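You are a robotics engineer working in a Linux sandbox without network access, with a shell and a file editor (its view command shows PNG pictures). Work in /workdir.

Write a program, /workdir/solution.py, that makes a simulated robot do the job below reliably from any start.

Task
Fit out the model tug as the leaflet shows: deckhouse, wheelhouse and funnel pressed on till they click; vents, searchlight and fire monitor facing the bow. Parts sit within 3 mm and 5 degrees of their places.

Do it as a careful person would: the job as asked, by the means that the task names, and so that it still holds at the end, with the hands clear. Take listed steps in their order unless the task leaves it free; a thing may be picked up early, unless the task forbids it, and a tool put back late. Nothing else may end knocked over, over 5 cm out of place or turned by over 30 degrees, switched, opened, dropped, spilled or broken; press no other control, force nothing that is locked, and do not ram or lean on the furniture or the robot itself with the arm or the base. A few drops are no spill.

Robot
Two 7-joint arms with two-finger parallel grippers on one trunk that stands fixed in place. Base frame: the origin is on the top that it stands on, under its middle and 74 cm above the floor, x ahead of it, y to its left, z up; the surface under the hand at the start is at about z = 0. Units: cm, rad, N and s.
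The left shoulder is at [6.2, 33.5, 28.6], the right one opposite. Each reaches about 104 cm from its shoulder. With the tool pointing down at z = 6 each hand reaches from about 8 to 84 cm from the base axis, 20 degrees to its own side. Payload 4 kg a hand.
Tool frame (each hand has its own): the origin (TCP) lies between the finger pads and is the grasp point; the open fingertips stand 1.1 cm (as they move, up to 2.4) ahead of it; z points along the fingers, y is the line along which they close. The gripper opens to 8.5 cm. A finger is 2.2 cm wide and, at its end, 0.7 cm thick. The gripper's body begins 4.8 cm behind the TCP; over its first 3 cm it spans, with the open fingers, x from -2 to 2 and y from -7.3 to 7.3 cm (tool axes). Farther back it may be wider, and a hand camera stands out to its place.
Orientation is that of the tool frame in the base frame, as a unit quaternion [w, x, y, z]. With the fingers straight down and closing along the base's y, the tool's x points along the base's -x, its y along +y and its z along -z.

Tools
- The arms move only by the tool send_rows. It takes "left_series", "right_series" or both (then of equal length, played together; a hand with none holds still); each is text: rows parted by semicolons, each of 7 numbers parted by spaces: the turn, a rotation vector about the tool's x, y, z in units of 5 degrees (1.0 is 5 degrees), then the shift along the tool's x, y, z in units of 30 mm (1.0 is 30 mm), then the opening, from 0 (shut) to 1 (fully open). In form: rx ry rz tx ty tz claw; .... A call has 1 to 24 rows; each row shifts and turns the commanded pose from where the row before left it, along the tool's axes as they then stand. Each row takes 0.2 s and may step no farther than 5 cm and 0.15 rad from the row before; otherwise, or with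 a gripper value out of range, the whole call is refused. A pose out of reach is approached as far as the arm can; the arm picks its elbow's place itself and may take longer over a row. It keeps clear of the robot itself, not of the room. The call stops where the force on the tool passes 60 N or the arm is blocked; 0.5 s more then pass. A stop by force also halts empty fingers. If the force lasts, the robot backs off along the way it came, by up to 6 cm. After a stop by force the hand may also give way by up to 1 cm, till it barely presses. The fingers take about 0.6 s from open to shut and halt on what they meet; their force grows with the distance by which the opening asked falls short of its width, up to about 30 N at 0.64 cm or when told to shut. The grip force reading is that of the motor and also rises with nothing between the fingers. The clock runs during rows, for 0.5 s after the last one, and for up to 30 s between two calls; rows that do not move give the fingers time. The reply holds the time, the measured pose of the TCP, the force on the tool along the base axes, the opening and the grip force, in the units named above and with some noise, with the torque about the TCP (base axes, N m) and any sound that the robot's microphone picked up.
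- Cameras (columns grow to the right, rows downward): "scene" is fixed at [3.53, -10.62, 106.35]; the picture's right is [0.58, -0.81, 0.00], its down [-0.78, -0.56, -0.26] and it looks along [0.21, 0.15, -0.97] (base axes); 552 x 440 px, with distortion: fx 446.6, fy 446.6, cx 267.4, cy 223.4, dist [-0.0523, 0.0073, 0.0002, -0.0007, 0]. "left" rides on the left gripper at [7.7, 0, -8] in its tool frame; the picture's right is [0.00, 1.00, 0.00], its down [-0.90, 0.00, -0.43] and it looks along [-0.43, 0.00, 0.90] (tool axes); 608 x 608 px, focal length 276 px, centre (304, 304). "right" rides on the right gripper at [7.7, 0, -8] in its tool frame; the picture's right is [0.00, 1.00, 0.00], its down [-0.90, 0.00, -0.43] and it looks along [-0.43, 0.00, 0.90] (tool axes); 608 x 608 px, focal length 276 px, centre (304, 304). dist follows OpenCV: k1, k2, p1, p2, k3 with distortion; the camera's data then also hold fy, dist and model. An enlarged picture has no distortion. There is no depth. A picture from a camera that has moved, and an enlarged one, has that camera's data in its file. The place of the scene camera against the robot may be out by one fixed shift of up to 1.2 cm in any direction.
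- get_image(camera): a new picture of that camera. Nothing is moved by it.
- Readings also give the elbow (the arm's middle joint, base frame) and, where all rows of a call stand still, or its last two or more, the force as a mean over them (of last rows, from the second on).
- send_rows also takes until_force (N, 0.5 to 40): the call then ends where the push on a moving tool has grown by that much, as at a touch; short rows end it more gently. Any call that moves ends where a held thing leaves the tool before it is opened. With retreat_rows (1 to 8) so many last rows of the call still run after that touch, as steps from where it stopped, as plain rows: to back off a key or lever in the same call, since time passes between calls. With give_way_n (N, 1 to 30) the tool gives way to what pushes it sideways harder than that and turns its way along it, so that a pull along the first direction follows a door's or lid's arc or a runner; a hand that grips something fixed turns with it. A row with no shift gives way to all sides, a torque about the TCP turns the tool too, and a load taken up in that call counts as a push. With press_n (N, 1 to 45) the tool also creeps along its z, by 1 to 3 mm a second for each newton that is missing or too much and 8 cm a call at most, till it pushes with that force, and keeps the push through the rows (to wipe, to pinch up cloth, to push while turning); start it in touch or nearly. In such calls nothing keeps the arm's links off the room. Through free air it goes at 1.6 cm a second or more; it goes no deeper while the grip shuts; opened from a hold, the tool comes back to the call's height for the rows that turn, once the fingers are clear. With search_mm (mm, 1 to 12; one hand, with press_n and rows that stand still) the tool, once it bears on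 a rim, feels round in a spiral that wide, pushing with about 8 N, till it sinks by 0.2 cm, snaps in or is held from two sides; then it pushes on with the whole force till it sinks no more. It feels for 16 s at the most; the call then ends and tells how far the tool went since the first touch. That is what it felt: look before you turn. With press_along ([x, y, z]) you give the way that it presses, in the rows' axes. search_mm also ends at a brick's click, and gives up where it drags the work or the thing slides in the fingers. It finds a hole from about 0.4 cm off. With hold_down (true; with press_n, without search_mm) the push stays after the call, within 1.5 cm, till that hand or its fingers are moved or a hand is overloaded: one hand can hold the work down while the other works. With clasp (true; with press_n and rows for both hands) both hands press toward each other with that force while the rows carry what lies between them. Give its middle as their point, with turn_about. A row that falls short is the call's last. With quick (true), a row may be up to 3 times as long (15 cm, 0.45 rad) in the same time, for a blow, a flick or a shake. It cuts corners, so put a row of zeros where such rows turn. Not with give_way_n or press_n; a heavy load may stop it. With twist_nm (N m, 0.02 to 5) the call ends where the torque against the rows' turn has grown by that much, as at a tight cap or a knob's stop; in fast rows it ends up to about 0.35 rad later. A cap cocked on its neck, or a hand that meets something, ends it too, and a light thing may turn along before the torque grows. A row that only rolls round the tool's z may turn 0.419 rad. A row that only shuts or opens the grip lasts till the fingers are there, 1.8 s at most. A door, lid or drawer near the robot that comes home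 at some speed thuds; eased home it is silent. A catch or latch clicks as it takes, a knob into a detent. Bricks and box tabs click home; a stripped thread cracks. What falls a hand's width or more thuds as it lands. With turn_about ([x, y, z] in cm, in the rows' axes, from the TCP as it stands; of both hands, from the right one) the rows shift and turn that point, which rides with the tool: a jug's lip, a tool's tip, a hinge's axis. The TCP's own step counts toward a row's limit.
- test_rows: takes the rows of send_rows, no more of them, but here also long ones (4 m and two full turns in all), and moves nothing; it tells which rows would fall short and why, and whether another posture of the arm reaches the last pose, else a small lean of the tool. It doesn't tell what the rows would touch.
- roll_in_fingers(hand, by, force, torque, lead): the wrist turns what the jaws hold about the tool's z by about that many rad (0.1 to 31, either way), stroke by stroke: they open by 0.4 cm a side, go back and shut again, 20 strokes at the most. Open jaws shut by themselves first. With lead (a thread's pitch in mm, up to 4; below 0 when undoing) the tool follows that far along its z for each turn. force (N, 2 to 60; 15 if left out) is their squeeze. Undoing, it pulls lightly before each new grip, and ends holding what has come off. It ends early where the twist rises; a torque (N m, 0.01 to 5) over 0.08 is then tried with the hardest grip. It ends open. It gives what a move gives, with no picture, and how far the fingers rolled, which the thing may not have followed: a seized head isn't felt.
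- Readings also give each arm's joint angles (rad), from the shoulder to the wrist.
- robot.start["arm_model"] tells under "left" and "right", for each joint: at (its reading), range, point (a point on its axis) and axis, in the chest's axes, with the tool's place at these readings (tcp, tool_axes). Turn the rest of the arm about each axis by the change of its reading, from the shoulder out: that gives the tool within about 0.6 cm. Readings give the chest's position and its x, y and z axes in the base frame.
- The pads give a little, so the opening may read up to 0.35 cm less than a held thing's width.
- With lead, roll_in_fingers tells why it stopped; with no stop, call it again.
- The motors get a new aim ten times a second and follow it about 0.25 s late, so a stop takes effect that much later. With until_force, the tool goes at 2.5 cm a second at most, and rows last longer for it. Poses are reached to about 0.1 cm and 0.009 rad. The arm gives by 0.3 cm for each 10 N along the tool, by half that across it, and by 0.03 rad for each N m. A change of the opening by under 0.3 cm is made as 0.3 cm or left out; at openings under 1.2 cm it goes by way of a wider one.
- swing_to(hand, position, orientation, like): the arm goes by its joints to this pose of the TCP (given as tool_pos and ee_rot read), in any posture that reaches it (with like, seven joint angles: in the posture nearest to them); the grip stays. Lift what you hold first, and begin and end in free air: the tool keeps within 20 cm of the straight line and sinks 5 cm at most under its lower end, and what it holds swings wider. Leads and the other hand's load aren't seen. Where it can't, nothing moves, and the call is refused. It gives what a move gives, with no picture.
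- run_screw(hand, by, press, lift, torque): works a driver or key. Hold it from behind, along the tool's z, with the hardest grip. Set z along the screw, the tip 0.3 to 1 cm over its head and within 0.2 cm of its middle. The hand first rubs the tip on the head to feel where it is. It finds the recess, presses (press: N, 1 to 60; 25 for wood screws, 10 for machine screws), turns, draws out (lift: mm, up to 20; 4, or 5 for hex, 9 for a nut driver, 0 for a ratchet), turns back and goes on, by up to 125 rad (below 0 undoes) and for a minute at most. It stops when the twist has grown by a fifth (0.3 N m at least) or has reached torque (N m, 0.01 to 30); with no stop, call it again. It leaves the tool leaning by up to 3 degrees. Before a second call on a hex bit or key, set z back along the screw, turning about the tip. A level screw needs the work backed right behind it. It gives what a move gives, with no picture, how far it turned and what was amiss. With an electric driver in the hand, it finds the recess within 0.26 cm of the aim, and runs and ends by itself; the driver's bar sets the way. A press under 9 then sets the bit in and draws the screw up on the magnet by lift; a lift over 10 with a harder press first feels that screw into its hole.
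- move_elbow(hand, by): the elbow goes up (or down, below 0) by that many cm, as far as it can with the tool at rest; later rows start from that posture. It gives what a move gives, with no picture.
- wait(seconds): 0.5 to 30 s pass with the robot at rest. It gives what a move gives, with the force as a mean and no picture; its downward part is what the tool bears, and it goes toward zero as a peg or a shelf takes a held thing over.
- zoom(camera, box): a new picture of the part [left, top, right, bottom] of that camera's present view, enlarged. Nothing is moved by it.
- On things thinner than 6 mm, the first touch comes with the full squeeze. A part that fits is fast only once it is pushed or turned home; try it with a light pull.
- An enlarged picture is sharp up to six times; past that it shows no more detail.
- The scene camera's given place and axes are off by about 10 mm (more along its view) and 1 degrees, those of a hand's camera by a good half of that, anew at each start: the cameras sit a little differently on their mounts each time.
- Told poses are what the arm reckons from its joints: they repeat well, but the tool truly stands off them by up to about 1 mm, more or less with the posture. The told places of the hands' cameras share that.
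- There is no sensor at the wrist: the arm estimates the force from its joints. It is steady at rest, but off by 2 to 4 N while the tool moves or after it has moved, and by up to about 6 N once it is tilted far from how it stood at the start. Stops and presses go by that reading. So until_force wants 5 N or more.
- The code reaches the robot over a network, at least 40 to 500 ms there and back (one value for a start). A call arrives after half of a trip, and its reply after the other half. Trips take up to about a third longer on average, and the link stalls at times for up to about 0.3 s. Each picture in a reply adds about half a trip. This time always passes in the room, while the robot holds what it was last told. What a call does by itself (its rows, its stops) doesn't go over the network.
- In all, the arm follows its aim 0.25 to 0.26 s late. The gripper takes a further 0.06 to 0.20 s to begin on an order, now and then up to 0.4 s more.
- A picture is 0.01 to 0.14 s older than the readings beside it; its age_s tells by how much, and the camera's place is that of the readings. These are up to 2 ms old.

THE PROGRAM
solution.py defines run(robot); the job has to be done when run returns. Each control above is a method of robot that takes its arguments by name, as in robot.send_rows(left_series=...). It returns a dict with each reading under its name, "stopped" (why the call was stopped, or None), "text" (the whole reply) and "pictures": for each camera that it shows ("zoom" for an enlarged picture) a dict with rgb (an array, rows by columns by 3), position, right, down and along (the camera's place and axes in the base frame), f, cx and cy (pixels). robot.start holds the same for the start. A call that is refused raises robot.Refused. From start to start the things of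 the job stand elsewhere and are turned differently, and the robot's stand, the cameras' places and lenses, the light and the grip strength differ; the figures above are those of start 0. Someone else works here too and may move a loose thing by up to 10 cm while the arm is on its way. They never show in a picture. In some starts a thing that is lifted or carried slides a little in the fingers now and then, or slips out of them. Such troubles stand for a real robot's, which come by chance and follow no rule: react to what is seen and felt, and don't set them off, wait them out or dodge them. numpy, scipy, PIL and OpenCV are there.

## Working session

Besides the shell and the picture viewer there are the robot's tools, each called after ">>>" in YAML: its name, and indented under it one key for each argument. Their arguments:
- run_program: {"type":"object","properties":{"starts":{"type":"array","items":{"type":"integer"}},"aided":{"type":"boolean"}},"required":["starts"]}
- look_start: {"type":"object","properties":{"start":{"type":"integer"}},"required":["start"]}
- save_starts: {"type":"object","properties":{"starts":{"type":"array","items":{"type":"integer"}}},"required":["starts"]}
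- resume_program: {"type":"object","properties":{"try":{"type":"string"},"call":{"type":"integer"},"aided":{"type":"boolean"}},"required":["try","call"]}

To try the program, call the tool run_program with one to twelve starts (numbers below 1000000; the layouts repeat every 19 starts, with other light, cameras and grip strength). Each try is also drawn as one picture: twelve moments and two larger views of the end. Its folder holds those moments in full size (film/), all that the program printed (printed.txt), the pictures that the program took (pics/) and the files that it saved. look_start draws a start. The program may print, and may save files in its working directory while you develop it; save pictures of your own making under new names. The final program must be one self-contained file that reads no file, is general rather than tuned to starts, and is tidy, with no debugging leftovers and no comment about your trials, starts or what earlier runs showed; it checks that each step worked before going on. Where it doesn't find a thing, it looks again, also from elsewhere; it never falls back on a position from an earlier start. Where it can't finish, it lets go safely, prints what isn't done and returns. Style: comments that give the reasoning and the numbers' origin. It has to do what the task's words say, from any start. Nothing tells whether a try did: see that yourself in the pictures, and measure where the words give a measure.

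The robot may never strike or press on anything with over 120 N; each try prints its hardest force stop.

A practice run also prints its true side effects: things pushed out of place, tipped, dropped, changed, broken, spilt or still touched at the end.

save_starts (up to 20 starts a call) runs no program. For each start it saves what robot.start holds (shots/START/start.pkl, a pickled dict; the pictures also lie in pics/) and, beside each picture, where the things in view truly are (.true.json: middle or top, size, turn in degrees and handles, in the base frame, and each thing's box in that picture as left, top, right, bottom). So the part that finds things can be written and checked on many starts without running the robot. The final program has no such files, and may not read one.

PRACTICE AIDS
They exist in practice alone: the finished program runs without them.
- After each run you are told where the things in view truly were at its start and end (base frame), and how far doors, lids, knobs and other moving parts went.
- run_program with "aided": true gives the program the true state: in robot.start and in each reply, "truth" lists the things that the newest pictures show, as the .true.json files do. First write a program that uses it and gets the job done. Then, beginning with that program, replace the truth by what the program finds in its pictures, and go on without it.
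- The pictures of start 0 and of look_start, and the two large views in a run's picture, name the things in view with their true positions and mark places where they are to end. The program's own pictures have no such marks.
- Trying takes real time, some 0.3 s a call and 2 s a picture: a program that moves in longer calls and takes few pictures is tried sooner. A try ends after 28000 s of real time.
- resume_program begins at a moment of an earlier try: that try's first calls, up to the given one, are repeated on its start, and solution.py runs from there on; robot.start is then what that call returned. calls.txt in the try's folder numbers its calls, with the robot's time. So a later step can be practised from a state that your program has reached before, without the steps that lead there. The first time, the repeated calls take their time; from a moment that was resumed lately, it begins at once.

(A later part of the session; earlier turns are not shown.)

```bash
cd /workdir/dev; ls; ls src; wc -l src/*; cat mk.py; cat src/10_geometry.py src/25_robot.py
```

```text
base0.py
cal0.py
cal19.pkl
cal19.py
cal7.pkl
cal7b.pkl
cams.pkl
col.pkl
col.py
draw.py
furn.pkl
joint.py
meas.py
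mk.py
models.txt
models0.txt
models_head.txt
mont.py
opt.py
opt2.py
opt7.py
p1.py
rv.py
s1.py
s2.py
src
sv.py
t1.py
t2.py
tools.py
x_debug.py
x_exp.py
x_room.py
x_survey.py
10_geometry.py
20_models.py
25_robot.py
30_view.py
40_search.py
50_arm.py
55_kit.py
60_plan.py
70_job.py
  254 src/10_geometry.py
  169 src/20_models.py
   42 src/25_robot.py
  171 src/30_view.py
  229 src/40_search.py
  171 src/50_arm.py
  144 src/55_kit.py
  268 src/60_plan.py
  304 src/70_job.py
 1752 total
import sys,glob,re
def models():
    return open('/workdir/dev/models_head.txt').read()+'\n\n'+open('/workdir/dev/models.txt').read().replace('~','').strip()+'\n'
if __name__=='__main__':
    open('/workdir/dev/src/20_models.py','w').write(models())
    parts=[open(f).read().strip() for f in sorted(glob.glob('/workdir/dev/src/*.py'))+sys.argv[1:]]
    open('/workdir/solution.py','w').write('\n\n\n'.join(parts)+'\n')
import heapq
import itertools
from collections import Counter, namedtuple
from functools import cached_property, lru_cache

import cv2
import numpy as np
from numpy.lib.stride_tricks import sliding_window_view
from scipy.sparse import csr_matrix
from scipy.spatial import ConvexHull
from scipy.spatial.distance import cdist
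from scipy.spatial.transform import Rotation

# ---------------------------------------------------------------- poses
# A pose is a 4 x 4 matrix. Lengths are in cm and angles in rad.

X, Y, Z = np.eye(3)
DEG = np.pi / 180
inv, norm = np.linalg.inv, np.linalg.norm


def shift(vector):
    pose = np.eye(4)
    pose[:3, 3] = vector
    return pose


def turn(rotation_vector):
    pose = np.eye(4)
    pose[:3, :3] = cv2.Rodrigues(np.array(rotation_vector, float))[0]
    return pose


def frame(x, y, z, origin=(0, 0, 0)):
    pose = np.eye(4)
    pose[:3] = np.column_stack([x, y, z, origin])
    return pose


def apply(pose, points):
    return points @ pose[:3, :3].T + pose[:3, 3]


def unit(vectors):
    return vectors / np.maximum(norm(vectors, axis=-1, keepdims=True), 1e-9)


def angle(a, b):
    return float(np.arccos(np.clip(unit(a) @ unit(b), -1, 1)))


def turn_between(first, second):
    """The rotation vector, in base axes, that takes the first pose's axes to the second's."""
    return Rotation.from_matrix(second[:3, :3] @ first[:3, :3].T).as_rotvec()


def tip_onto(a, b):
    """The smallest turn that takes the direction a to the direction b."""
    axis = np.cross(a, b)
    if norm(axis) < 1e-6:
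        axis = np.cross(a, X if abs(a[0]) < 0.9 else Y)
    return turn(unit(axis) * angle(a, b))


def about(point, rotation):
    return shift(point) @ rotation @ shift(-np.asarray(point))


def nudged(pose, step, pivot=(0, 0, 0)):
    """The pose shifted by step[:3] and turned by step[3:] about a pivot, all in its own axes."""
    change = turn(step[3:6])
    change[:3, 3] = step[:3] + pivot - change[:3, :3] @ pivot
    return pose @ change


def directions(count):
    """Directions spread evenly over the sphere, on a golden-angle spiral."""
    z = 1 - (2 * np.arange(count) + 1) / count
    around = np.arange(count) * np.pi * (3 - np.sqrt(5))
    return np.column_stack([np.sqrt(1 - z * z) * np.cos(around), np.sqrt(1 - z * z) * np.sin(around), z])


VIEWPOINTS = directions(120)


def grid(*axes):
    return np.stack(np.meshgrid(*axes, indexing="ij"), -1).reshape(-1, len(axes)).astype(float)


def sparse(points, cell):
    """One of the points in each cell of a grid."""
    return points[np.unique(np.round(points / cell), axis=0, return_index=True)[1]]


# ---------------------------------------------------------------- shapes
# A shape is a union of convex solids, each given by its colour and its corner points.

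def box(x, y, z, rounding=0.0):
    """Corner points of a box. A span is (low, high), or one number for +-number."""
    spans = np.array([(-s, s) if np.isscalar(s) else s for s in (x, y, z)], float)
    if not rounding:
        return grid(*spans)
    ball = unit(grid(*[(-1, -0.41, 0, 0.41, 1)] * 3)) * rounding
    return (grid(*(spans + [rounding, -rounding]))[:, None] + ball).reshape(-1, 3)


def turned(profile, at=(0, 0, 0), axis=Z, sides=24):
    """Points of a solid of revolution. The profile lists (radius, distance along the axis)."""
    around = np.arange(sides) * 2 * np.pi / sides
    points = np.array([(r * np.cos(a), r * np.sin(a), h) for r, h in profile for a in around])
    return apply(shift(at) @ tip_onto(Z, np.array(axis, float)), points)


def rod(start, end, radius, sides=24):
    along = np.subtract(end, start)
    return turned([(radius, 0), (radius, norm(along))], start, along, sides)


def both_sides(solids):
    """The solids together with their mirror images in the plane y = 0."""
    return solids + [(colour, points * [1, -1, 1]) for colour, points in solids]


class Shape:
    """What a thing looks like and what room it takes, in its own frame.

    Solids whose colour is None only take room and hide what is behind them; lines are extra
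    polylines along which a picture shows an edge.
    """

    def __init__(self, solids, lines=(), spacing=0.1):
        hulls = [ConvexHull(points) for _, points in solids]
        faces = [np.unique(hull.equations.round(5), axis=0) for hull in hulls]
        self.spacing = spacing
        self.planes = np.vstack(faces).astype(np.float32)
        self.plane_counts = np.array([len(f) for f in faces])
        self.solid_centres = np.array([(hull.min_bound + hull.max_bound) / 2 for hull in hulls])
        self.solid_radii = np.array([norm(hull.points - centre, axis=1).max()
                                     for hull, centre in zip(hulls, self.solid_centres)])
        self.solids = [hull.points[hull.vertices] for hull in hulls]
        points = np.vstack(self.solids)
        self.corners = points[ConvexHull(points).vertices]
        self.centre, self.half_size = (points.max(0) + points.min(0)) / 2, (points.max(0) - points.min(0)) / 2
        self.radius = norm(points - self.centre, axis=1).max()

        edges = [self._edge_samples(hull) for hull, (colour, _) in zip(hulls, solids) if colour]
        edges += [self._line_samples(np.array(line[:-1], float), np.array(line[1:], float),
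                                     np.zeros((len(line) - 1, 6))) for line in lines]
        edges = np.vstack(edges + [np.zeros((0, 13))])
        self.edges = edges[self.distance(edges[:, :3]) > -0.015]

        skins = [self._skin_samples(hull) for hull in hulls]
        colours = np.repeat([COLOUR_NAMES.index(c) if c else -1 for c, _ in solids], [len(s) for s in skins])
        skin = np.vstack(skins)
        outer = self.distance(skin[:, :3] + 0.01 * skin[:, 3:]) > 0
        self.skin, self.skin_normals, self.skin_colours = skin[outer, :3], skin[outer, 3:], colours[outer]
        self.cloud = np.vstack([sparse(points, spacing), sparse(np.vstack([self.edges[:, :3], self.skin]), 2 * spacing)])

    def _line_samples(self, starts, ends, normals):
        """Rows of point, tangent, the two faces' normals and the length that the row stands for."""
        lengths = norm(ends - starts, axis=1)
        counts = np.maximum(np.round(lengths / self.spacing), 1).astype(int)
        line = np.repeat(np.arange(len(counts)), counts)
        share = (np.arange(len(line)) - (np.cumsum(counts) - counts)[line] + 0.5) / counts[line]
        along = (ends - starts)[line]
        return np.column_stack([starts[line] + share[:, None] * along, unit(along), normals[line],
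                                (lengths / counts)[line]])

    def _edge_samples(self, hull):
        face, corner = np.nonzero(hull.neighbors > np.arange(len(hull.neighbors))[:, None])
        normals = np.hstack([hull.equations[face, :3], hull.equations[hull.neighbors[face, corner], :3]])
        bent = (normals[:, :3] * normals[:, 3:]).sum(1) < 0.99999
        starts, ends = (hull.points[hull.simplices[face, (corner + k) % 3]] for k in (1, 2))
        return self._line_samples(starts[bent], ends[bent], normals[bent])

    def _skin_samples(self, hull):
        """Rows of point and normal, spread evenly over a solid."""
        triangles = hull.points[hull.simplices]
        areas = norm(np.cross(triangles[:, 1] - triangles[:, 0], triangles[:, 2] - triangles[:, 0]), axis=1) / 2
        count = int(areas.sum() / self.spacing ** 2) + 1
        face = np.searchsorted(np.cumsum(areas), (np.arange(count) + 0.5) / count * areas.sum())
        weights = np.random.default_rng(0).dirichlet([1, 1, 1], count)
        return np.hstack([(triangles[face] * weights[:, :, None]).sum(1), hull.equations[face, :3]])

    def _planes_of(self, chosen):
        counts = self.plane_counts[chosen]
        return self.planes[np.repeat(chosen, self.plane_counts)], np.cumsum(counts) - counts

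    def distance(self, points, limit=3.0):
        """How far points lie outside the shape (below 0: inside), up to a limit; never too much."""
        result = np.full(len(points), limit)
        tested = np.flatnonzero((np.abs(points - self.centre) < self.half_size + limit).all(1))
        near = cdist(self.solid_centres, points[tested]) < self.solid_radii[:, None] + limit
        ends = np.cumsum(self.plane_counts)
        for solid in np.flatnonzero(near.any(1)):
            planes, chosen = self.planes[ends[solid] - self.plane_counts[solid]:ends[solid]], tested[near[solid]]
            result[chosen] = np.minimum(result[chosen], (points[chosen] @ planes[:, :3].T + planes[:, 3]).max(1))
        return result

    def hides(self, points, eye, grow=-0.012):
        """Which points the shape hides from an eye. It is shrunk a little, so as not to hide its own skin."""
        rays = unit(points - eye)
        centres = self.solid_centres - eye
        miss = (centres ** 2).sum(1) - (rays @ centres.T) ** 2
        near = miss < (self.solid_radii + 2 * max(grow, 0)) ** 2
        hidden, tested = np.zeros(len(points), bool), near.any(1)
        if tested.any():
            planes, firsts = self._planes_of(near.any(0))
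            outside = (planes[:, :3] @ eye + planes[:, 3] - grow).astype(np.float32)
            approach = (eye - points[tested]).astype(np.float32) @ planes[:, :3].T + np.float32(1e-12)
            crossing = outside / approach
            enter = np.maximum.reduceat(np.where(approach > 0, crossing, 0), firsts, axis=1)
            leave = np.minimum.reduceat(np.where(approach > 0, 1, crossing), firsts, axis=1)
            hidden[tested] = (np.maximum(enter, 0) < np.minimum(leave, 1)).any(1)
        return hidden

    def outline(self, eye, count):
        """Up to count points on the edges that an eye sees, their tangents, and those edges' length."""
        points, first, second = self.edges[:, :3], self.edges[:, 6:9], self.edges[:, 9:12]
        facing = [((eye - points) * normal).sum(1) >= 0 for normal in (first, second)]
        crease = (first * second).sum(1) < np.cos(38 * DEG)
        edges = self.edges[(facing[0] != facing[1]) | (crease & facing[0])]
        # Drawn by the length that the eye sees, so that edges seen end-on count for little.
        lengths = np.cumsum(edges[:, 12] * norm(np.cross(edges[:, 3:6], unit(eye - edges[:, :3])), axis=1))
        edges = edges[np.searchsorted(lengths, (np.arange(count) + 0.5) / count * lengths[-1])]
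        edges = edges[~self.hides(edges[:, :3], eye)]
        return edges[:, :3], edges[:, 3:6], lengths[-1] * len(edges) / count

    def face(self, eye, count):
        """Up to count points on the skin that an eye sees, their colours, and the area that it sees."""
        seen = np.maximum((self.skin_normals * unit(eye - self.skin)).sum(1), 0) * (self.skin_colours >= 0)
        areas = np.cumsum(seen)
        chosen = np.searchsorted(areas, (np.arange(count) + 0.5) / count * areas[-1])
        chosen = chosen[~self.hides(self.skin[chosen], eye)]
        return self.skin[chosen], self.skin_colours[chosen], areas[-1] * self.spacing ** 2 * len(chosen) / count

    @cached_property
    def templates(self):
        """For each of the VIEWPOINTS, rows of point, tangent, colour (-1 for an edge) and weight."""
        templates = np.zeros((len(VIEWPOINTS), 96, 8), np.float32)
        for rows, viewpoint in zip(templates, VIEWPOINTS):
            eye = self.centre + 60 * viewpoint
            edges, tangents, length = self.outline(eye, 64)
            skin, colours, area = self.face(eye, 32)
            rows[:, :3], rows[:, 6] = self.centre, -1
            rows[:len(edges), :6], rows[:len(edges), 7] = np.hstack([edges, tangents]), length / max(len(edges), 1)
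            rows = rows[64:64 + len(skin)]
            rows[:, :3], rows[:, 6], rows[:, 7] = skin, colours, area / max(len(skin), 1)
        # On average an outline weighs 1 and the colours half that; a side that shows more weighs more.
        templates[:, :64, 7] /= templates[:, :64, 7].sum(1).mean()
        templates[:, 64:, 7] /= templates[:, 64:, 7].sum(1).mean() * 2
        return templates


# ---------------------------------------------------------------- the robot's own shape

# The hand camera in the tool frame, as the robot's description gives it.
MOUNT = frame(Y, unit(np.array([-0.902, 0, -0.431])), unit(np.array([-0.431, 0, 0.902])), (7.7, 0, -8))
DOWN = frame(-X, Y, -Z)
FULLY_OPEN, PAD_HALF_WIDTH, PAD_LENGTH = 8.5, 1.1, 3.8
BACK_WALL, RIGHT_WALL = 67, -59  # x and y that the hands keep within: the room's walls lie just beyond


def fingertip(opening):
    """How far the fingertips stand ahead of the TCP: they swing on 5.7 cm links, from 2.4 to 1.1 cm."""
    return np.sqrt(5.7 ** 2 - (opening / 2 - 0.63) ** 2) - 3.3


@lru_cache(None)
def hand_body():
    """Palm, wrist and camera in the tool frame: from the description, and as the other hand's camera shows them."""
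    solids = [np.vstack([box(1.5, 1.8, (-5, -4.8)), box(2.0, 4.4, (-11, -7.5))]), rod((0, 0, -9.8), (0, 0, -35), 4.3, 12),
              box((-6.0, -3.0), 2.1, (-12.5, -8.0)), box((3.5, 9.4), 4.8, (-17.5, -13.2)),
              apply(MOUNT, box(1.6, 1.6, (-3.2, -0.2)))]
    return Shape([(None, points) for points in solids], spacing=0.5)


@lru_cache(None)
def gripper(opening, whole=True):
    """The hand, or its fingers alone."""
    y, z = opening / 2, fingertip(opening)
    swing = opening / FULLY_OPEN
    knuckle = box(1.45, (y, y + 3.2), (z - 5.9, z - 4.3))
    elbow = box(1.6, (4.0, 6.2 + 1.1 * swing), (-7.3 - 2.1 * swing, -6.0 - 2.1 * swing))
    finger = [box(PAD_HALF_WIDTH, (y, y + 0.7), (z - PAD_LENGTH, z)), box(0.8, (y + 0.6, y + 1.32), (z - 4.4, z - 0.6)),
              np.vstack([knuckle, box(1.4, (y, y + 1.4), (z - 4.3, z - 3.7))]), np.vstack([knuckle, elbow]),
              np.vstack([box(2.0, (y, y + 1.4), (z - 6, z - 5.5)), box(2.0, (0.6, 2.0), (-8.5, -7.5))])]
    body = hand_body().solids if whole else []
    return Shape(both_sides([(None, points) for points in finger]) + [(None, points) for points in body], spacing=0.5)


def trunk():
    """The post between the arms and the arms' feet, in the base frame."""
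    solids = [rod((-2, 0, 0), (-2, 0, 7), 5.3, 12), box((-12, 6.4), 2.9, (6.5, 11.2)), rod((-2, 0, 10), (-8, 0, 60), 2.3, 12),
              rod((6, 33, 0), (6, 33, 34), 5.5, 12), rod((6, -33, 0), (6, -33, 34), 5.5, 12)]
    return Shape([(None, points) for points in solids], spacing=0.5)
```

```bash
cd /workdir/dev; cat src/30_view.py src/40_search.py
```

```text
# ---------------------------------------------------------------- pictures

# Lightness and two colour differences. The latter weigh more, since shadows hardly change them.
OPPONENT = np.array([[0.33, 0.34, 0.33], [0.8, -0.8, 0], [0.35, 0.35, -0.7]], np.float32)


class View:
    """A picture of a hand camera, with what is known to stand in it."""

    def __init__(self, picture, opening):
        self.rgb = np.asarray(picture["rgb"], np.float32)
        self.lightness = np.percentile(self.rgb[::8, ::8].mean(2), 75)
        self.f = picture["f"]
        # The told centre counts from the picture's corner, an array from its first pixel's middle.
        self.centre = np.array([picture["cx"], picture["cy"]]) - 0.5
        along = unit(np.array(picture["along"], float))
        right = unit(np.cross(picture["down"], along))
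        self.told = frame(right, np.cross(along, right), along, picture["position"])
        self.camera = self.told
        self.hand = (gripper(round(opening, 1), whole=False), self.told @ inv(MOUNT))
        self._slopes = {}
        self.stage([])

    def stage(self, things):
        """Name the things, each a shape and its pose, that may hide others."""
        self.screens = [self.hand] + things
        self._covered = None

    def covered(self):
        """A mask of the pixels that the staged things account for."""
        if self._covered is None:
            self._covered = np.zeros(self.rgb.shape[:2], np.uint8)
            for shape, pose in self.screens:
                for solid in shape.solids:
                    seen = apply(inv(self.camera) @ pose, solid)
                    if seen[:, 2].max() > 1:
                        cv2.fillConvexPoly(self._covered, cv2.convexHull(self.pixels(seen).astype(np.int32)), 1)
            self._covered[[0, -1]] = self._covered[:, [0, -1]] = 1
            self._covered = cv2.dilate(self._covered, np.ones((7, 7), np.uint8))
        return self._covered

    def pixels(self, points):
        """Columns and rows of points that are given in the camera's frame."""
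        return self.centre + self.f * points[..., :2] / np.maximum(points[..., 2:], 0.5)

    def project(self, points):
        return self.pixels(apply(inv(self.camera), points))

    def shows(self, points, apart_from=None):
        """Which points of the base frame are in the picture and behind none of its screens."""
        pixels = self.project(points)
        shown = ((pixels > 3) & (pixels < np.array(self.rgb.shape[1::-1]) - 4)).all(1)
        for shape, pose in self.screens:
            if shape is not apart_from and shown.any():
                back = inv(pose)
                shown[shown] = ~shape.hides(apply(back, points[shown]), apply(back, self.camera[:3, 3]), -0.06)
        return shown

    def slopes(self, blur):
        """Slopes of the opponent channels along columns and rows, scaled to a step's height, and the lightness."""
        if blur not in self._slopes:
            smooth = cv2.GaussianBlur(self.rgb @ OPPONENT.T, (0, 0), blur)
            scale = np.hypot(blur, 1) * np.sqrt(2 * np.pi) / 8
            self._slopes[blur] = (cv2.Sobel(smooth, -1, 1, 0, scale=scale), cv2.Sobel(smooth, -1, 0, 1, scale=scale),
                                  smooth[..., 0].copy())
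        return self._slopes[blur]

    @cached_property
    def edges(self):
        """The picture's edge pixels, their directions and their strengths from 0 to 1."""
        by_column, by_row, light = self.slopes(1)
        ridges = cv2.Canny((8 * by_column).astype(np.int16), (8 * by_row).astype(np.int16), 30, 50, L2gradient=True)
        rows, columns = np.nonzero(ridges)
        doubled = ((by_column[rows, columns] + 1j * by_row[rows, columns]) ** 2).sum(1)
        contrast = np.abs(doubled) / (0.08 * (light[rows, columns] + 20)) ** 2
        along = np.angle(-doubled) / 2
        return np.column_stack([columns, rows]), np.column_stack([np.cos(along), np.sin(along)]), contrast / (1 + contrast)

    @cached_property
    def tints(self):
        """For each pixel the three numbers by which COLOURS tells colours apart."""
        red, green, blue = cv2.split(cv2.GaussianBlur(self.rgb, (0, 0), 0.8) / np.float32(self.lightness))
        light = (red + green + blue) / 3
        return cv2.merge([(red - green) / (light + 0.1), ((red + green) / 2 - blue) / (light + 0.1), light + 0.01])

    def has_colour(self, pixels, colours):
        """How well, from 0 to 1, rows of pixels agree with colours."""
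        redness, yellowness, light = np.moveaxis(sample(self.tints, pixels), -1, 0)
        red, yellow, tolerance, darkest, lightest = np.moveaxis(np.array(list(COLOURS.values()), np.float32)[colours], -1, 0)
        off = ((redness - red) ** 2 + (yellowness - yellow) ** 2) / tolerance ** 2
        return 1 / (1 + off ** 3 + (darkest / light) ** 6 + (light / lightest) ** 6)


def sample(image, pixels):
    return cv2.remap(image, pixels.astype(np.float32), None, cv2.INTER_LINEAR, borderMode=cv2.BORDER_REPLICATE)


class EdgeMatch:
    """The edges that a picture has across a shape's outline, within a reach (cm) of it."""

    def __init__(self, shape, view, in_camera, reach, count=300):
        points, tangents, length = shape.outline(inv(in_camera)[:3, 3], count)
        shown = view.shows(apply(view.camera @ in_camera, points), shape)
        self.view, self.points = view, points[shown]
        self.share = shown.sum() / max(len(shown), 1)
        self.length = length * self.share
        if not self.length:
            return
        seen = apply(in_camera, self.points)
        self.origins = view.pixels(seen)
        along = unit(view.pixels(seen + 0.01 * tangents[shown] @ in_camera[:3, :3].T) - self.origins)
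        self.normals = along[:, ::-1] * [1, -1]
        self.scale = view.f / max(np.median(seen[:, 2]), 1)  # pixels in a cm
        self.reach = max(reach * self.scale, 4)
        blur = min((1, 2, 3.5), key=lambda b: abs(b - self.reach / 12))
        steps = np.linspace(-self.reach, self.reach, 2 * int(np.clip(1.5 * self.reach / blur, 8, 30)) + 1)
        lines = self.origins[:, None] + steps[:, None] * self.normals[:, None]
        by_column, by_row, light = (sample(image, lines) for image in view.slopes(blur))
        across, lengthwise = (norm(by_column * d[:, None, :1] + by_row * d[:, None, 1:], axis=2)
                              for d in (self.normals, along))
        before, here, after = across[:, :-2], across[:, 1:-1], across[:, 2:]
        # An edge counts where it runs the outline's way; a step of 8 % of the lightness counts half.
        contrast = (np.maximum(across ** 2 - 5 * lengthwise ** 2, 0) / (0.08 * (light + 20)) ** 2)[:, 1:-1]
        strength = contrast / (1 + contrast) * ((here > before) & (here >= after))
        strength *= np.sqrt(here / (across.max(1, keepdims=True) + 1e-6))
        places = steps[1:-1] + (steps[1] - steps[0]) * (after - before) / np.maximum(2 * (2 * here - before - after), 1e-6)
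        best = np.argsort(-strength, axis=1)[:, :3]
        self.strengths = np.take_along_axis(strength, best, 1)
        self.places = np.take_along_axis(places, best, 1) * (self.strengths > 0)

    def offsets(self, in_camera):
        """How far, in pixels, the outline's points have gone along their normals in another pose."""
        return ((self.view.pixels(apply(in_camera, self.points)) - self.origins) * self.normals).sum(1)

    def pull(self, offsets, width):
        """For each point: the way to the edges within about a width (pixels), and how much is there."""
        gaps = self.places - offsets[:, None]
        weights = self.strengths * np.exp(-0.5 * (gaps / width) ** 2)
        return (weights * gaps).sum(1) / (weights.sum(1) + 1e-9), weights.sum(1)


def fit(pairs, place, spread, reaches, count=300):
    """Find the numbers x that lay shapes' outlines on the pictures' edges.

    pairs lists (shape, view); place(x) gives each shape's pose in its view's camera; spread
    tells how far each number is expected to be from 0. The search narrows through reaches (cm).
    """
    spread = np.asarray(spread, float)
    x = np.zeros(len(spread))
    for reach in reaches:
        poses = place(x)
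        tried = [place(x + 1e-4 * step) for step in np.eye(len(x))]
        matches = []
        for i, (shape, view) in enumerate(pairs):
            match = EdgeMatch(shape, view, poses[i], reach, count)
            if match.length:
                matches.append((match, np.column_stack([match.offsets(t[i]) for t in tried]) / 1e-4))
        change = np.zeros(len(x))
        for narrowing in (0.6, 0.5, 0.4, 0.3, 0.25, 0.2):
            normal, right = np.diag(spread ** -2), -(x + change) / spread ** 2
            for match, slopes in matches:
                gaps, found = match.pull(slopes @ change, narrowing * match.reach)
                # Neighbouring points err together: a whole outline counts as 100 measurements.
                weights = found / (found + 0.3) * 100 / count / (narrowing * match.reach) ** 2
                normal = normal + slopes.T @ (slopes * weights[:, None])
                right = right + slopes.T @ (weights * gaps)
            change += np.linalg.solve(normal, right)
        x = x + change
    return x


# ---------------------------------------------------------------- finding things
# Views are redrawn as a camera at the same place would see them looking straight down. In such a
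# chart a thing that slides over the table keeps its look, so one template serves for many places.

EDGE_WAYS = 8
Evidence = namedtuple("Evidence", "score outline colours")


def from_above(rays, tangents):
    """For rays from the camera: how far they run per cm down, and which way their tangents lie in a chart."""
    runs = rays[..., :2] / np.maximum(-rays[..., 2:], 0.2 * norm(rays, axis=-1, keepdims=True))
    along = tangents[..., :2] + runs * tangents[..., 2:]
    return runs, np.arctan2(along[..., 1], along[..., 0]) / np.pi * EDGE_WAYS


def chart(view, corner, size, step, colours):
    """Layers, from 0 to 1, for edges of each direction and for some colours; and which cells are not covered.

    The cell (i, j) is where rays run by (corner + (i, j)) * step per cm down.
    """
    axes = view.camera[:3, :3]
    pixels, along, strengths = view.edges
    runs, ways = from_above((pixels - view.centre) / view.f @ axes.T[:2] + axes.T[2], along @ axes.T[:2])
    cells = np.round(runs / step).astype(int) - corner
    inside = ((cells >= 0) & (cells < size)).all(1) & (view.covered()[pixels[:, 1], pixels[:, 0]] == 0)
    cells, ways, strengths = cells[inside], ways[inside], strengths[inside]
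    layers = np.zeros((EDGE_WAYS + len(colours), *size), np.float32)
    for way in np.round(ways) + [[-1], [0], [1]]:
        np.maximum.at(layers, (way.astype(int) % EDGE_WAYS, *cells.T), strengths * np.clip(1.5 - abs(way - ways), 0, 1))

    rays = np.pad((grid(range(3 * size[0]), range(3 * size[1])) / 3 - 1 / 3 + corner) * step, ((0, 0), (0, 1)), constant_values=-1)
    pixels = view.pixels(10 * rays @ axes).reshape(3 * size[0], 3 * size[1], 2)
    for layer, agreement in zip(layers[EDGE_WAYS:], view.has_colour(pixels, colours[:, None, None])):
        layer[:] = cv2.dilate(agreement, None)[1::3, 1::3]
    return layers, sample(view.covered(), pixels[1::3, 1::3]) == 0


def slide(shape, views, poses, cell, span):
    """Each pose slid over the table, by up to span cells, to where it suits the views best; and its score."""
    turns, centres = poses[:, :3, :3].astype(np.float32), poses[:, :3, :3] @ shape.centre + poses[:, :3, 3]
    colours = np.unique(shape.skin_colours[shape.skin_colours >= 0])
    scores = 0
    for view in views:
        eye = view.camera[:3, 3]
        templates = shape.templates[(((eye - centres)[:, None] @ turns)[:, 0] @ VIEWPOINTS.T).argmax(1)]
        rays = templates[..., :3] @ turns.swapaxes(1, 2) + (poses[:, None, :3, 3] - eye).astype(np.float32)
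        runs, ways = from_above(rays, templates[..., 3:6] @ turns.swapaxes(1, 2))
        layer = np.where(templates[..., 6] < 0, np.round(ways).astype(int) % EDGE_WAYS,
                         EDGE_WAYS + np.searchsorted(colours, templates[..., 6]))
        step = cell / np.average(-rays[..., 2], weights=templates[..., 7])
        cells = np.round(runs / step).astype(int).reshape(-1, 2).T
        corner = cells.min(1)
        layers, free = chart(view, corner - span, cells.max(1) - corner + 2 * span + 1, step, colours)
        layers = np.array([np.maximum(one, 0.55 * cv2.dilate(one, None)) for one in layers])
        # What is found all around is no evidence: edges in a clutter, or white on a grey table.
        layers[:EDGE_WAYS] -= 0.25 + 0.4 * layers[:EDGE_WAYS].mean(0)
        layers[EDGE_WAYS:] -= np.maximum(layers[EDGE_WAYS:].mean((1, 2), keepdims=True), 0.6)
        windows = sliding_window_view(layers * free, (2 * span + 1,) * 2, axis=(1, 2))
        used, columns = np.unique(np.ravel_multi_index((layer.ravel(), *(cells - corner[:, None])), windows.shape[:3]),
                                  return_inverse=True)
        weights = csr_matrix((templates[..., 7].ravel(), columns, np.arange(len(poses) + 1) * layer.shape[1]))
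        scores = scores + weights @ windows[np.unravel_index(used, windows.shape[:3])].reshape(len(used), -1)
    poses = poses.copy()
    poses[:, :2, 3] += cell * grid(*[range(-span, span + 1)] * 2)[scores.argmax(1)]
    return poses, scores.max(1) / len(views)


def likely_spots(shape, views, middle, reach, count):
    """The places within a reach of the middle where the views show most edges and most of the shape's colours."""
    cell = 0.4
    span = int(reach / cell)
    colours, shares = np.unique(shape.skin_colours[shape.skin_colours >= 0], return_counts=True)
    blur, evidence = 0.45 * shape.radius / cell, 0
    for view in views:
        eye = view.camera[:3, 3]
        layers, free = chart(view, np.round((middle - eye)[:2] / cell).astype(int) - span, [2 * span + 1] * 2,
                             cell / (eye - middle)[2], colours)
        near = np.array([cv2.GaussianBlur(one * free, (0, 0), blur) for one in layers])
        around = np.array([cv2.GaussianBlur(one, (0, 0), 2 * blur) for one in layers[EDGE_WAYS:]])
        # A part has edges of all directions, where a board's side has one; and its colours stand out.
        evidence += np.sqrt(np.median(near[:EDGE_WAYS], axis=0)
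                            + 0.4 * np.average((near[EDGE_WAYS:] - around).clip(0), axis=0, weights=shares))
    places = middle + np.pad(cell * grid(*[range(-span, span + 1)] * 2), ((0, 0), (0, 1)))
    evidence, spots = evidence.ravel(), []
    for _ in range(count):
        spots.append(places[evidence.argmax()])
        evidence[norm(places - spots[-1], axis=1) < 0.6 * shape.radius + 1.3] = -1
    return spots


def resting(shape, turns, spot, levels):
    """Poses with these turns that have their centre over a spot and their lowest point on each of the levels."""
    poses = np.tile(np.eye(4), (len(levels), len(turns), 1, 1))
    poses[..., :3, :3] = turns
    poses[..., :2, 3] = spot[:2] - (turns @ shape.centre)[:, :2]
    poses[..., 2, 3] = np.array(levels)[:, None] - (turns[:, 2] @ shape.corners.T).min(1)
    return poses.reshape(-1, 4, 4)


def distinct(shape, poses, scores, apart, count):
    """The best poses, leaving out those whose points lie within a distance of a better one's."""
    marks = (shape.centre + 0.7 * shape.radius * np.eye(3)) @ poses[:, :3, :3].swapaxes(1, 2) + poses[:, None, :3, 3]
    scores, best = scores.copy(), []
    while len(best) < count and scores.max() > -9:
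        best.append(scores.argmax())
        scores[norm(marks - marks[best[-1]], axis=2).max(1) < apart] = -9
    return poses[best]


def headings(count):
    return Rotation.from_rotvec(np.outer(np.arange(count) * 2 * np.pi / count, Z)).as_matrix()


ANY_TURN = np.vstack([headings(16) @ tip_onto(up, Z)[:3, :3] for up in [Z, *directions(70)]])
SMALL_TURNS = np.vstack([np.zeros(3), directions(14)])


def search(shape, views, spots, ground, count):
    """The likeliest few poses of a loose part that lies anyhow near one of the spots, from coarse to fine.

    ground lists the things, each a shape, its pose and the level of its top, that it may lie on besides the table.
    """
    levels = sorted({0, *(level for _, _, level in ground)})
    probes = shape.corners[::len(shape.corners) // 24 + 1]

    def attempt(poses, cell, span):
        poses, scores = slide(shape, views, poses, cell, span)
        points = probes @ poses[:, :3, :3].swapaxes(1, 2) + poses[:, None, :3, 3]
        gaps = points[..., 2].min(1)
        for thing, pose, _ in ground:
            gaps = np.minimum(gaps, thing.distance(apply(inv(pose), points.reshape(-1, 3))).reshape(len(poses), -1).min(1))
        return poses, scores - 0.3 * np.maximum(np.abs(gaps) - cell - 0.2, 0)  # it neither floats nor sinks in

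    coarse = [attempt(resting(shape, ANY_TURN, spot, levels), shape.radius / 8, 7) for spot in spots]
    coarse.sort(key=lambda found: -found[1].max())
    fine = []
    for poses, scores in coarse[:3]:
        cell = shape.radius / 8
        if scores.max() > coarse[0][1].max() - 0.2:
            for swing, kept in ((0.2, 40), (0.12, 24), (0.07, 12)):
                best = distinct(shape, poses, scores, max(2 * cell, 0.2 * shape.radius), kept)
                cell = max(0.6 * cell, 0.06)
                turns = Rotation.from_rotvec(swing * SMALL_TURNS).as_matrix()
                poses, scores = attempt(np.vstack([resting(shape, turns @ pose[:3, :3], apply(pose, shape.centre), levels)
                                                   for pose in best]), cell, 2)
            fine.append((poses, scores))
    return distinct(shape, *map(np.concatenate, zip(*fine)), 0.4 * shape.radius, count)


def search_upright(shape, views, spot):
    """The likeliest pose, each way round, of a big thing that stands on the table within 15 cm of a spot."""
    level = [shape.corners[:, 2].min()]
    coarse, coarse_scores = slide(shape, views, resting(shape, headings(120), spot, level), 0.9, 17)
    alike = coarse[:, :3, 0] @ coarse[coarse_scores.argmax(), :3, 0]
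    found = []
    for chosen in (alike > -0.9, alike <= -0.9):
        poses, scores = coarse[chosen], coarse_scores[chosen]
        for cell, swing, kept in ((0.55, 1.5 * DEG, 16), (0.35, 0.8 * DEG, 6)):
            turns = Rotation.from_rotvec(np.outer(swing * np.arange(-2, 3), Z)).as_matrix()
            poses = np.vstack([resting(shape, turns @ pose[:3, :3], apply(pose, shape.centre), level)
                               for pose in distinct(shape, poses, scores, 5 * cell, kept)])
            poses, scores = slide(shape, views, poses, cell, 5)
        found.append(poses[scores.argmax()])
    return found


def support(shape, views, pose):
    """How well views bear out a pose: a score to compare poses by, and the shares of outline and colours found.

    Any straight edge suits one side of a part, so the outline's best side in each view is left out.
    """
    lengths, areas = np.full(2, 1e-9), np.full(2, 1e-9)
    for view in views:
        match = EdgeMatch(shape, view, inv(view.camera) @ pose, 0.15)
        if match.length:
            found = np.minimum(match.pull(np.zeros(len(match.points)), max(0.05 * match.scale, 1.3))[1], 1)
            outward = match.normals * np.sign(((match.origins - match.origins.mean(0)) * match.normals).sum(1, keepdims=True))
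            sides = outward @ outward.T > np.cos(25 * DEG)
            rest = ~sides[(sides @ found).argmax()]
            lengths += match.length * np.array([(found * rest).mean(), rest.mean()])
        points, colours, area = shape.face(apply(inv(pose), view.camera[:3, 3]), 300)
        shown = view.shows(apply(pose, points), shape)
        if shown.any():
            agreement = view.has_colour(view.project(apply(pose, points[shown]))[None], colours[shown])
            areas += area * shown.mean() * np.array([agreement.mean(), 1])
    score = (lengths @ [1, -0.2] + areas @ [1, -0.95] * 2) / len(views)
    return Evidence(score, lengths[0] / (lengths[1] + 1e-3), areas[0] / (areas[1] + 1e-3))


def settle(shape, views, pose, spread, reaches, axes=None):
    """The pose near a given one in which a shape's outline lies on the views' edges.

    The spread is along the shape's own axes or those of another pose.
    """
    pivot = frame(*(pose if axes is None else axes)[:3, :3].T, apply(pose, shape.centre))
    within = inv(pivot) @ pose

    def place(x):
        return [inv(view.camera) @ nudged(pivot, x) @ within for view in views]

    return nudged(pivot, fit([(shape, view) for view in views], place, spread, reaches)) @ within


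def settle_level(shape, views, pose, slack, swing, reaches):
    """The same for a thing that can only have slid and turned on the table."""
    return settle(shape, views, pose, [slack, slack, 1e-3, 1e-4, 1e-4, swing], reaches, np.eye(4))


def calibrate(views, things, guess, reaches):
    """How a hand's camera sits on its mount, from views of things that stand flat on the table; and their poses.

    The arm's told poses are a little off too: the hand may lean in all views, and each has a hair of its own.
    """
    def unpack(x):
        moves, hairs = x[8:8 + 3 * len(things)].reshape(-1, 3), x[8 + 3 * len(things):].reshape(-1, 2)
        error, lean = nudged(guess, x), turn((*x[6:8], 0))
        poses = [pose @ shift((a, b, 0)) @ turn(Z * c) for (_, pose), (a, b, c) in zip(things, moves)]
        cameras = [about(view.hand[1][:3, 3], lean) @ view.told @ error @ shift((*hair, 0)) for view, hair in zip(views, hairs)]
        return error, poses, cameras

    def place(x):
        _, poses, cameras = unpack(x)
        return [inv(camera) @ pose for camera in cameras for pose in poses]

    spread = [0.8, 0.8, 1] + [DEG] * 3 + [0.3 * DEG] * 2 + [0.5, 0.5, 2 * DEG] * len(things) + [0.04] * 2 * len(views)
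    error, poses, cameras = unpack(fit([(shape, view) for view in views for shape, _ in things], place, spread, reaches, 600))
    for view, camera in zip(views, cameras):
        view.camera = camera
    return error, poses
```

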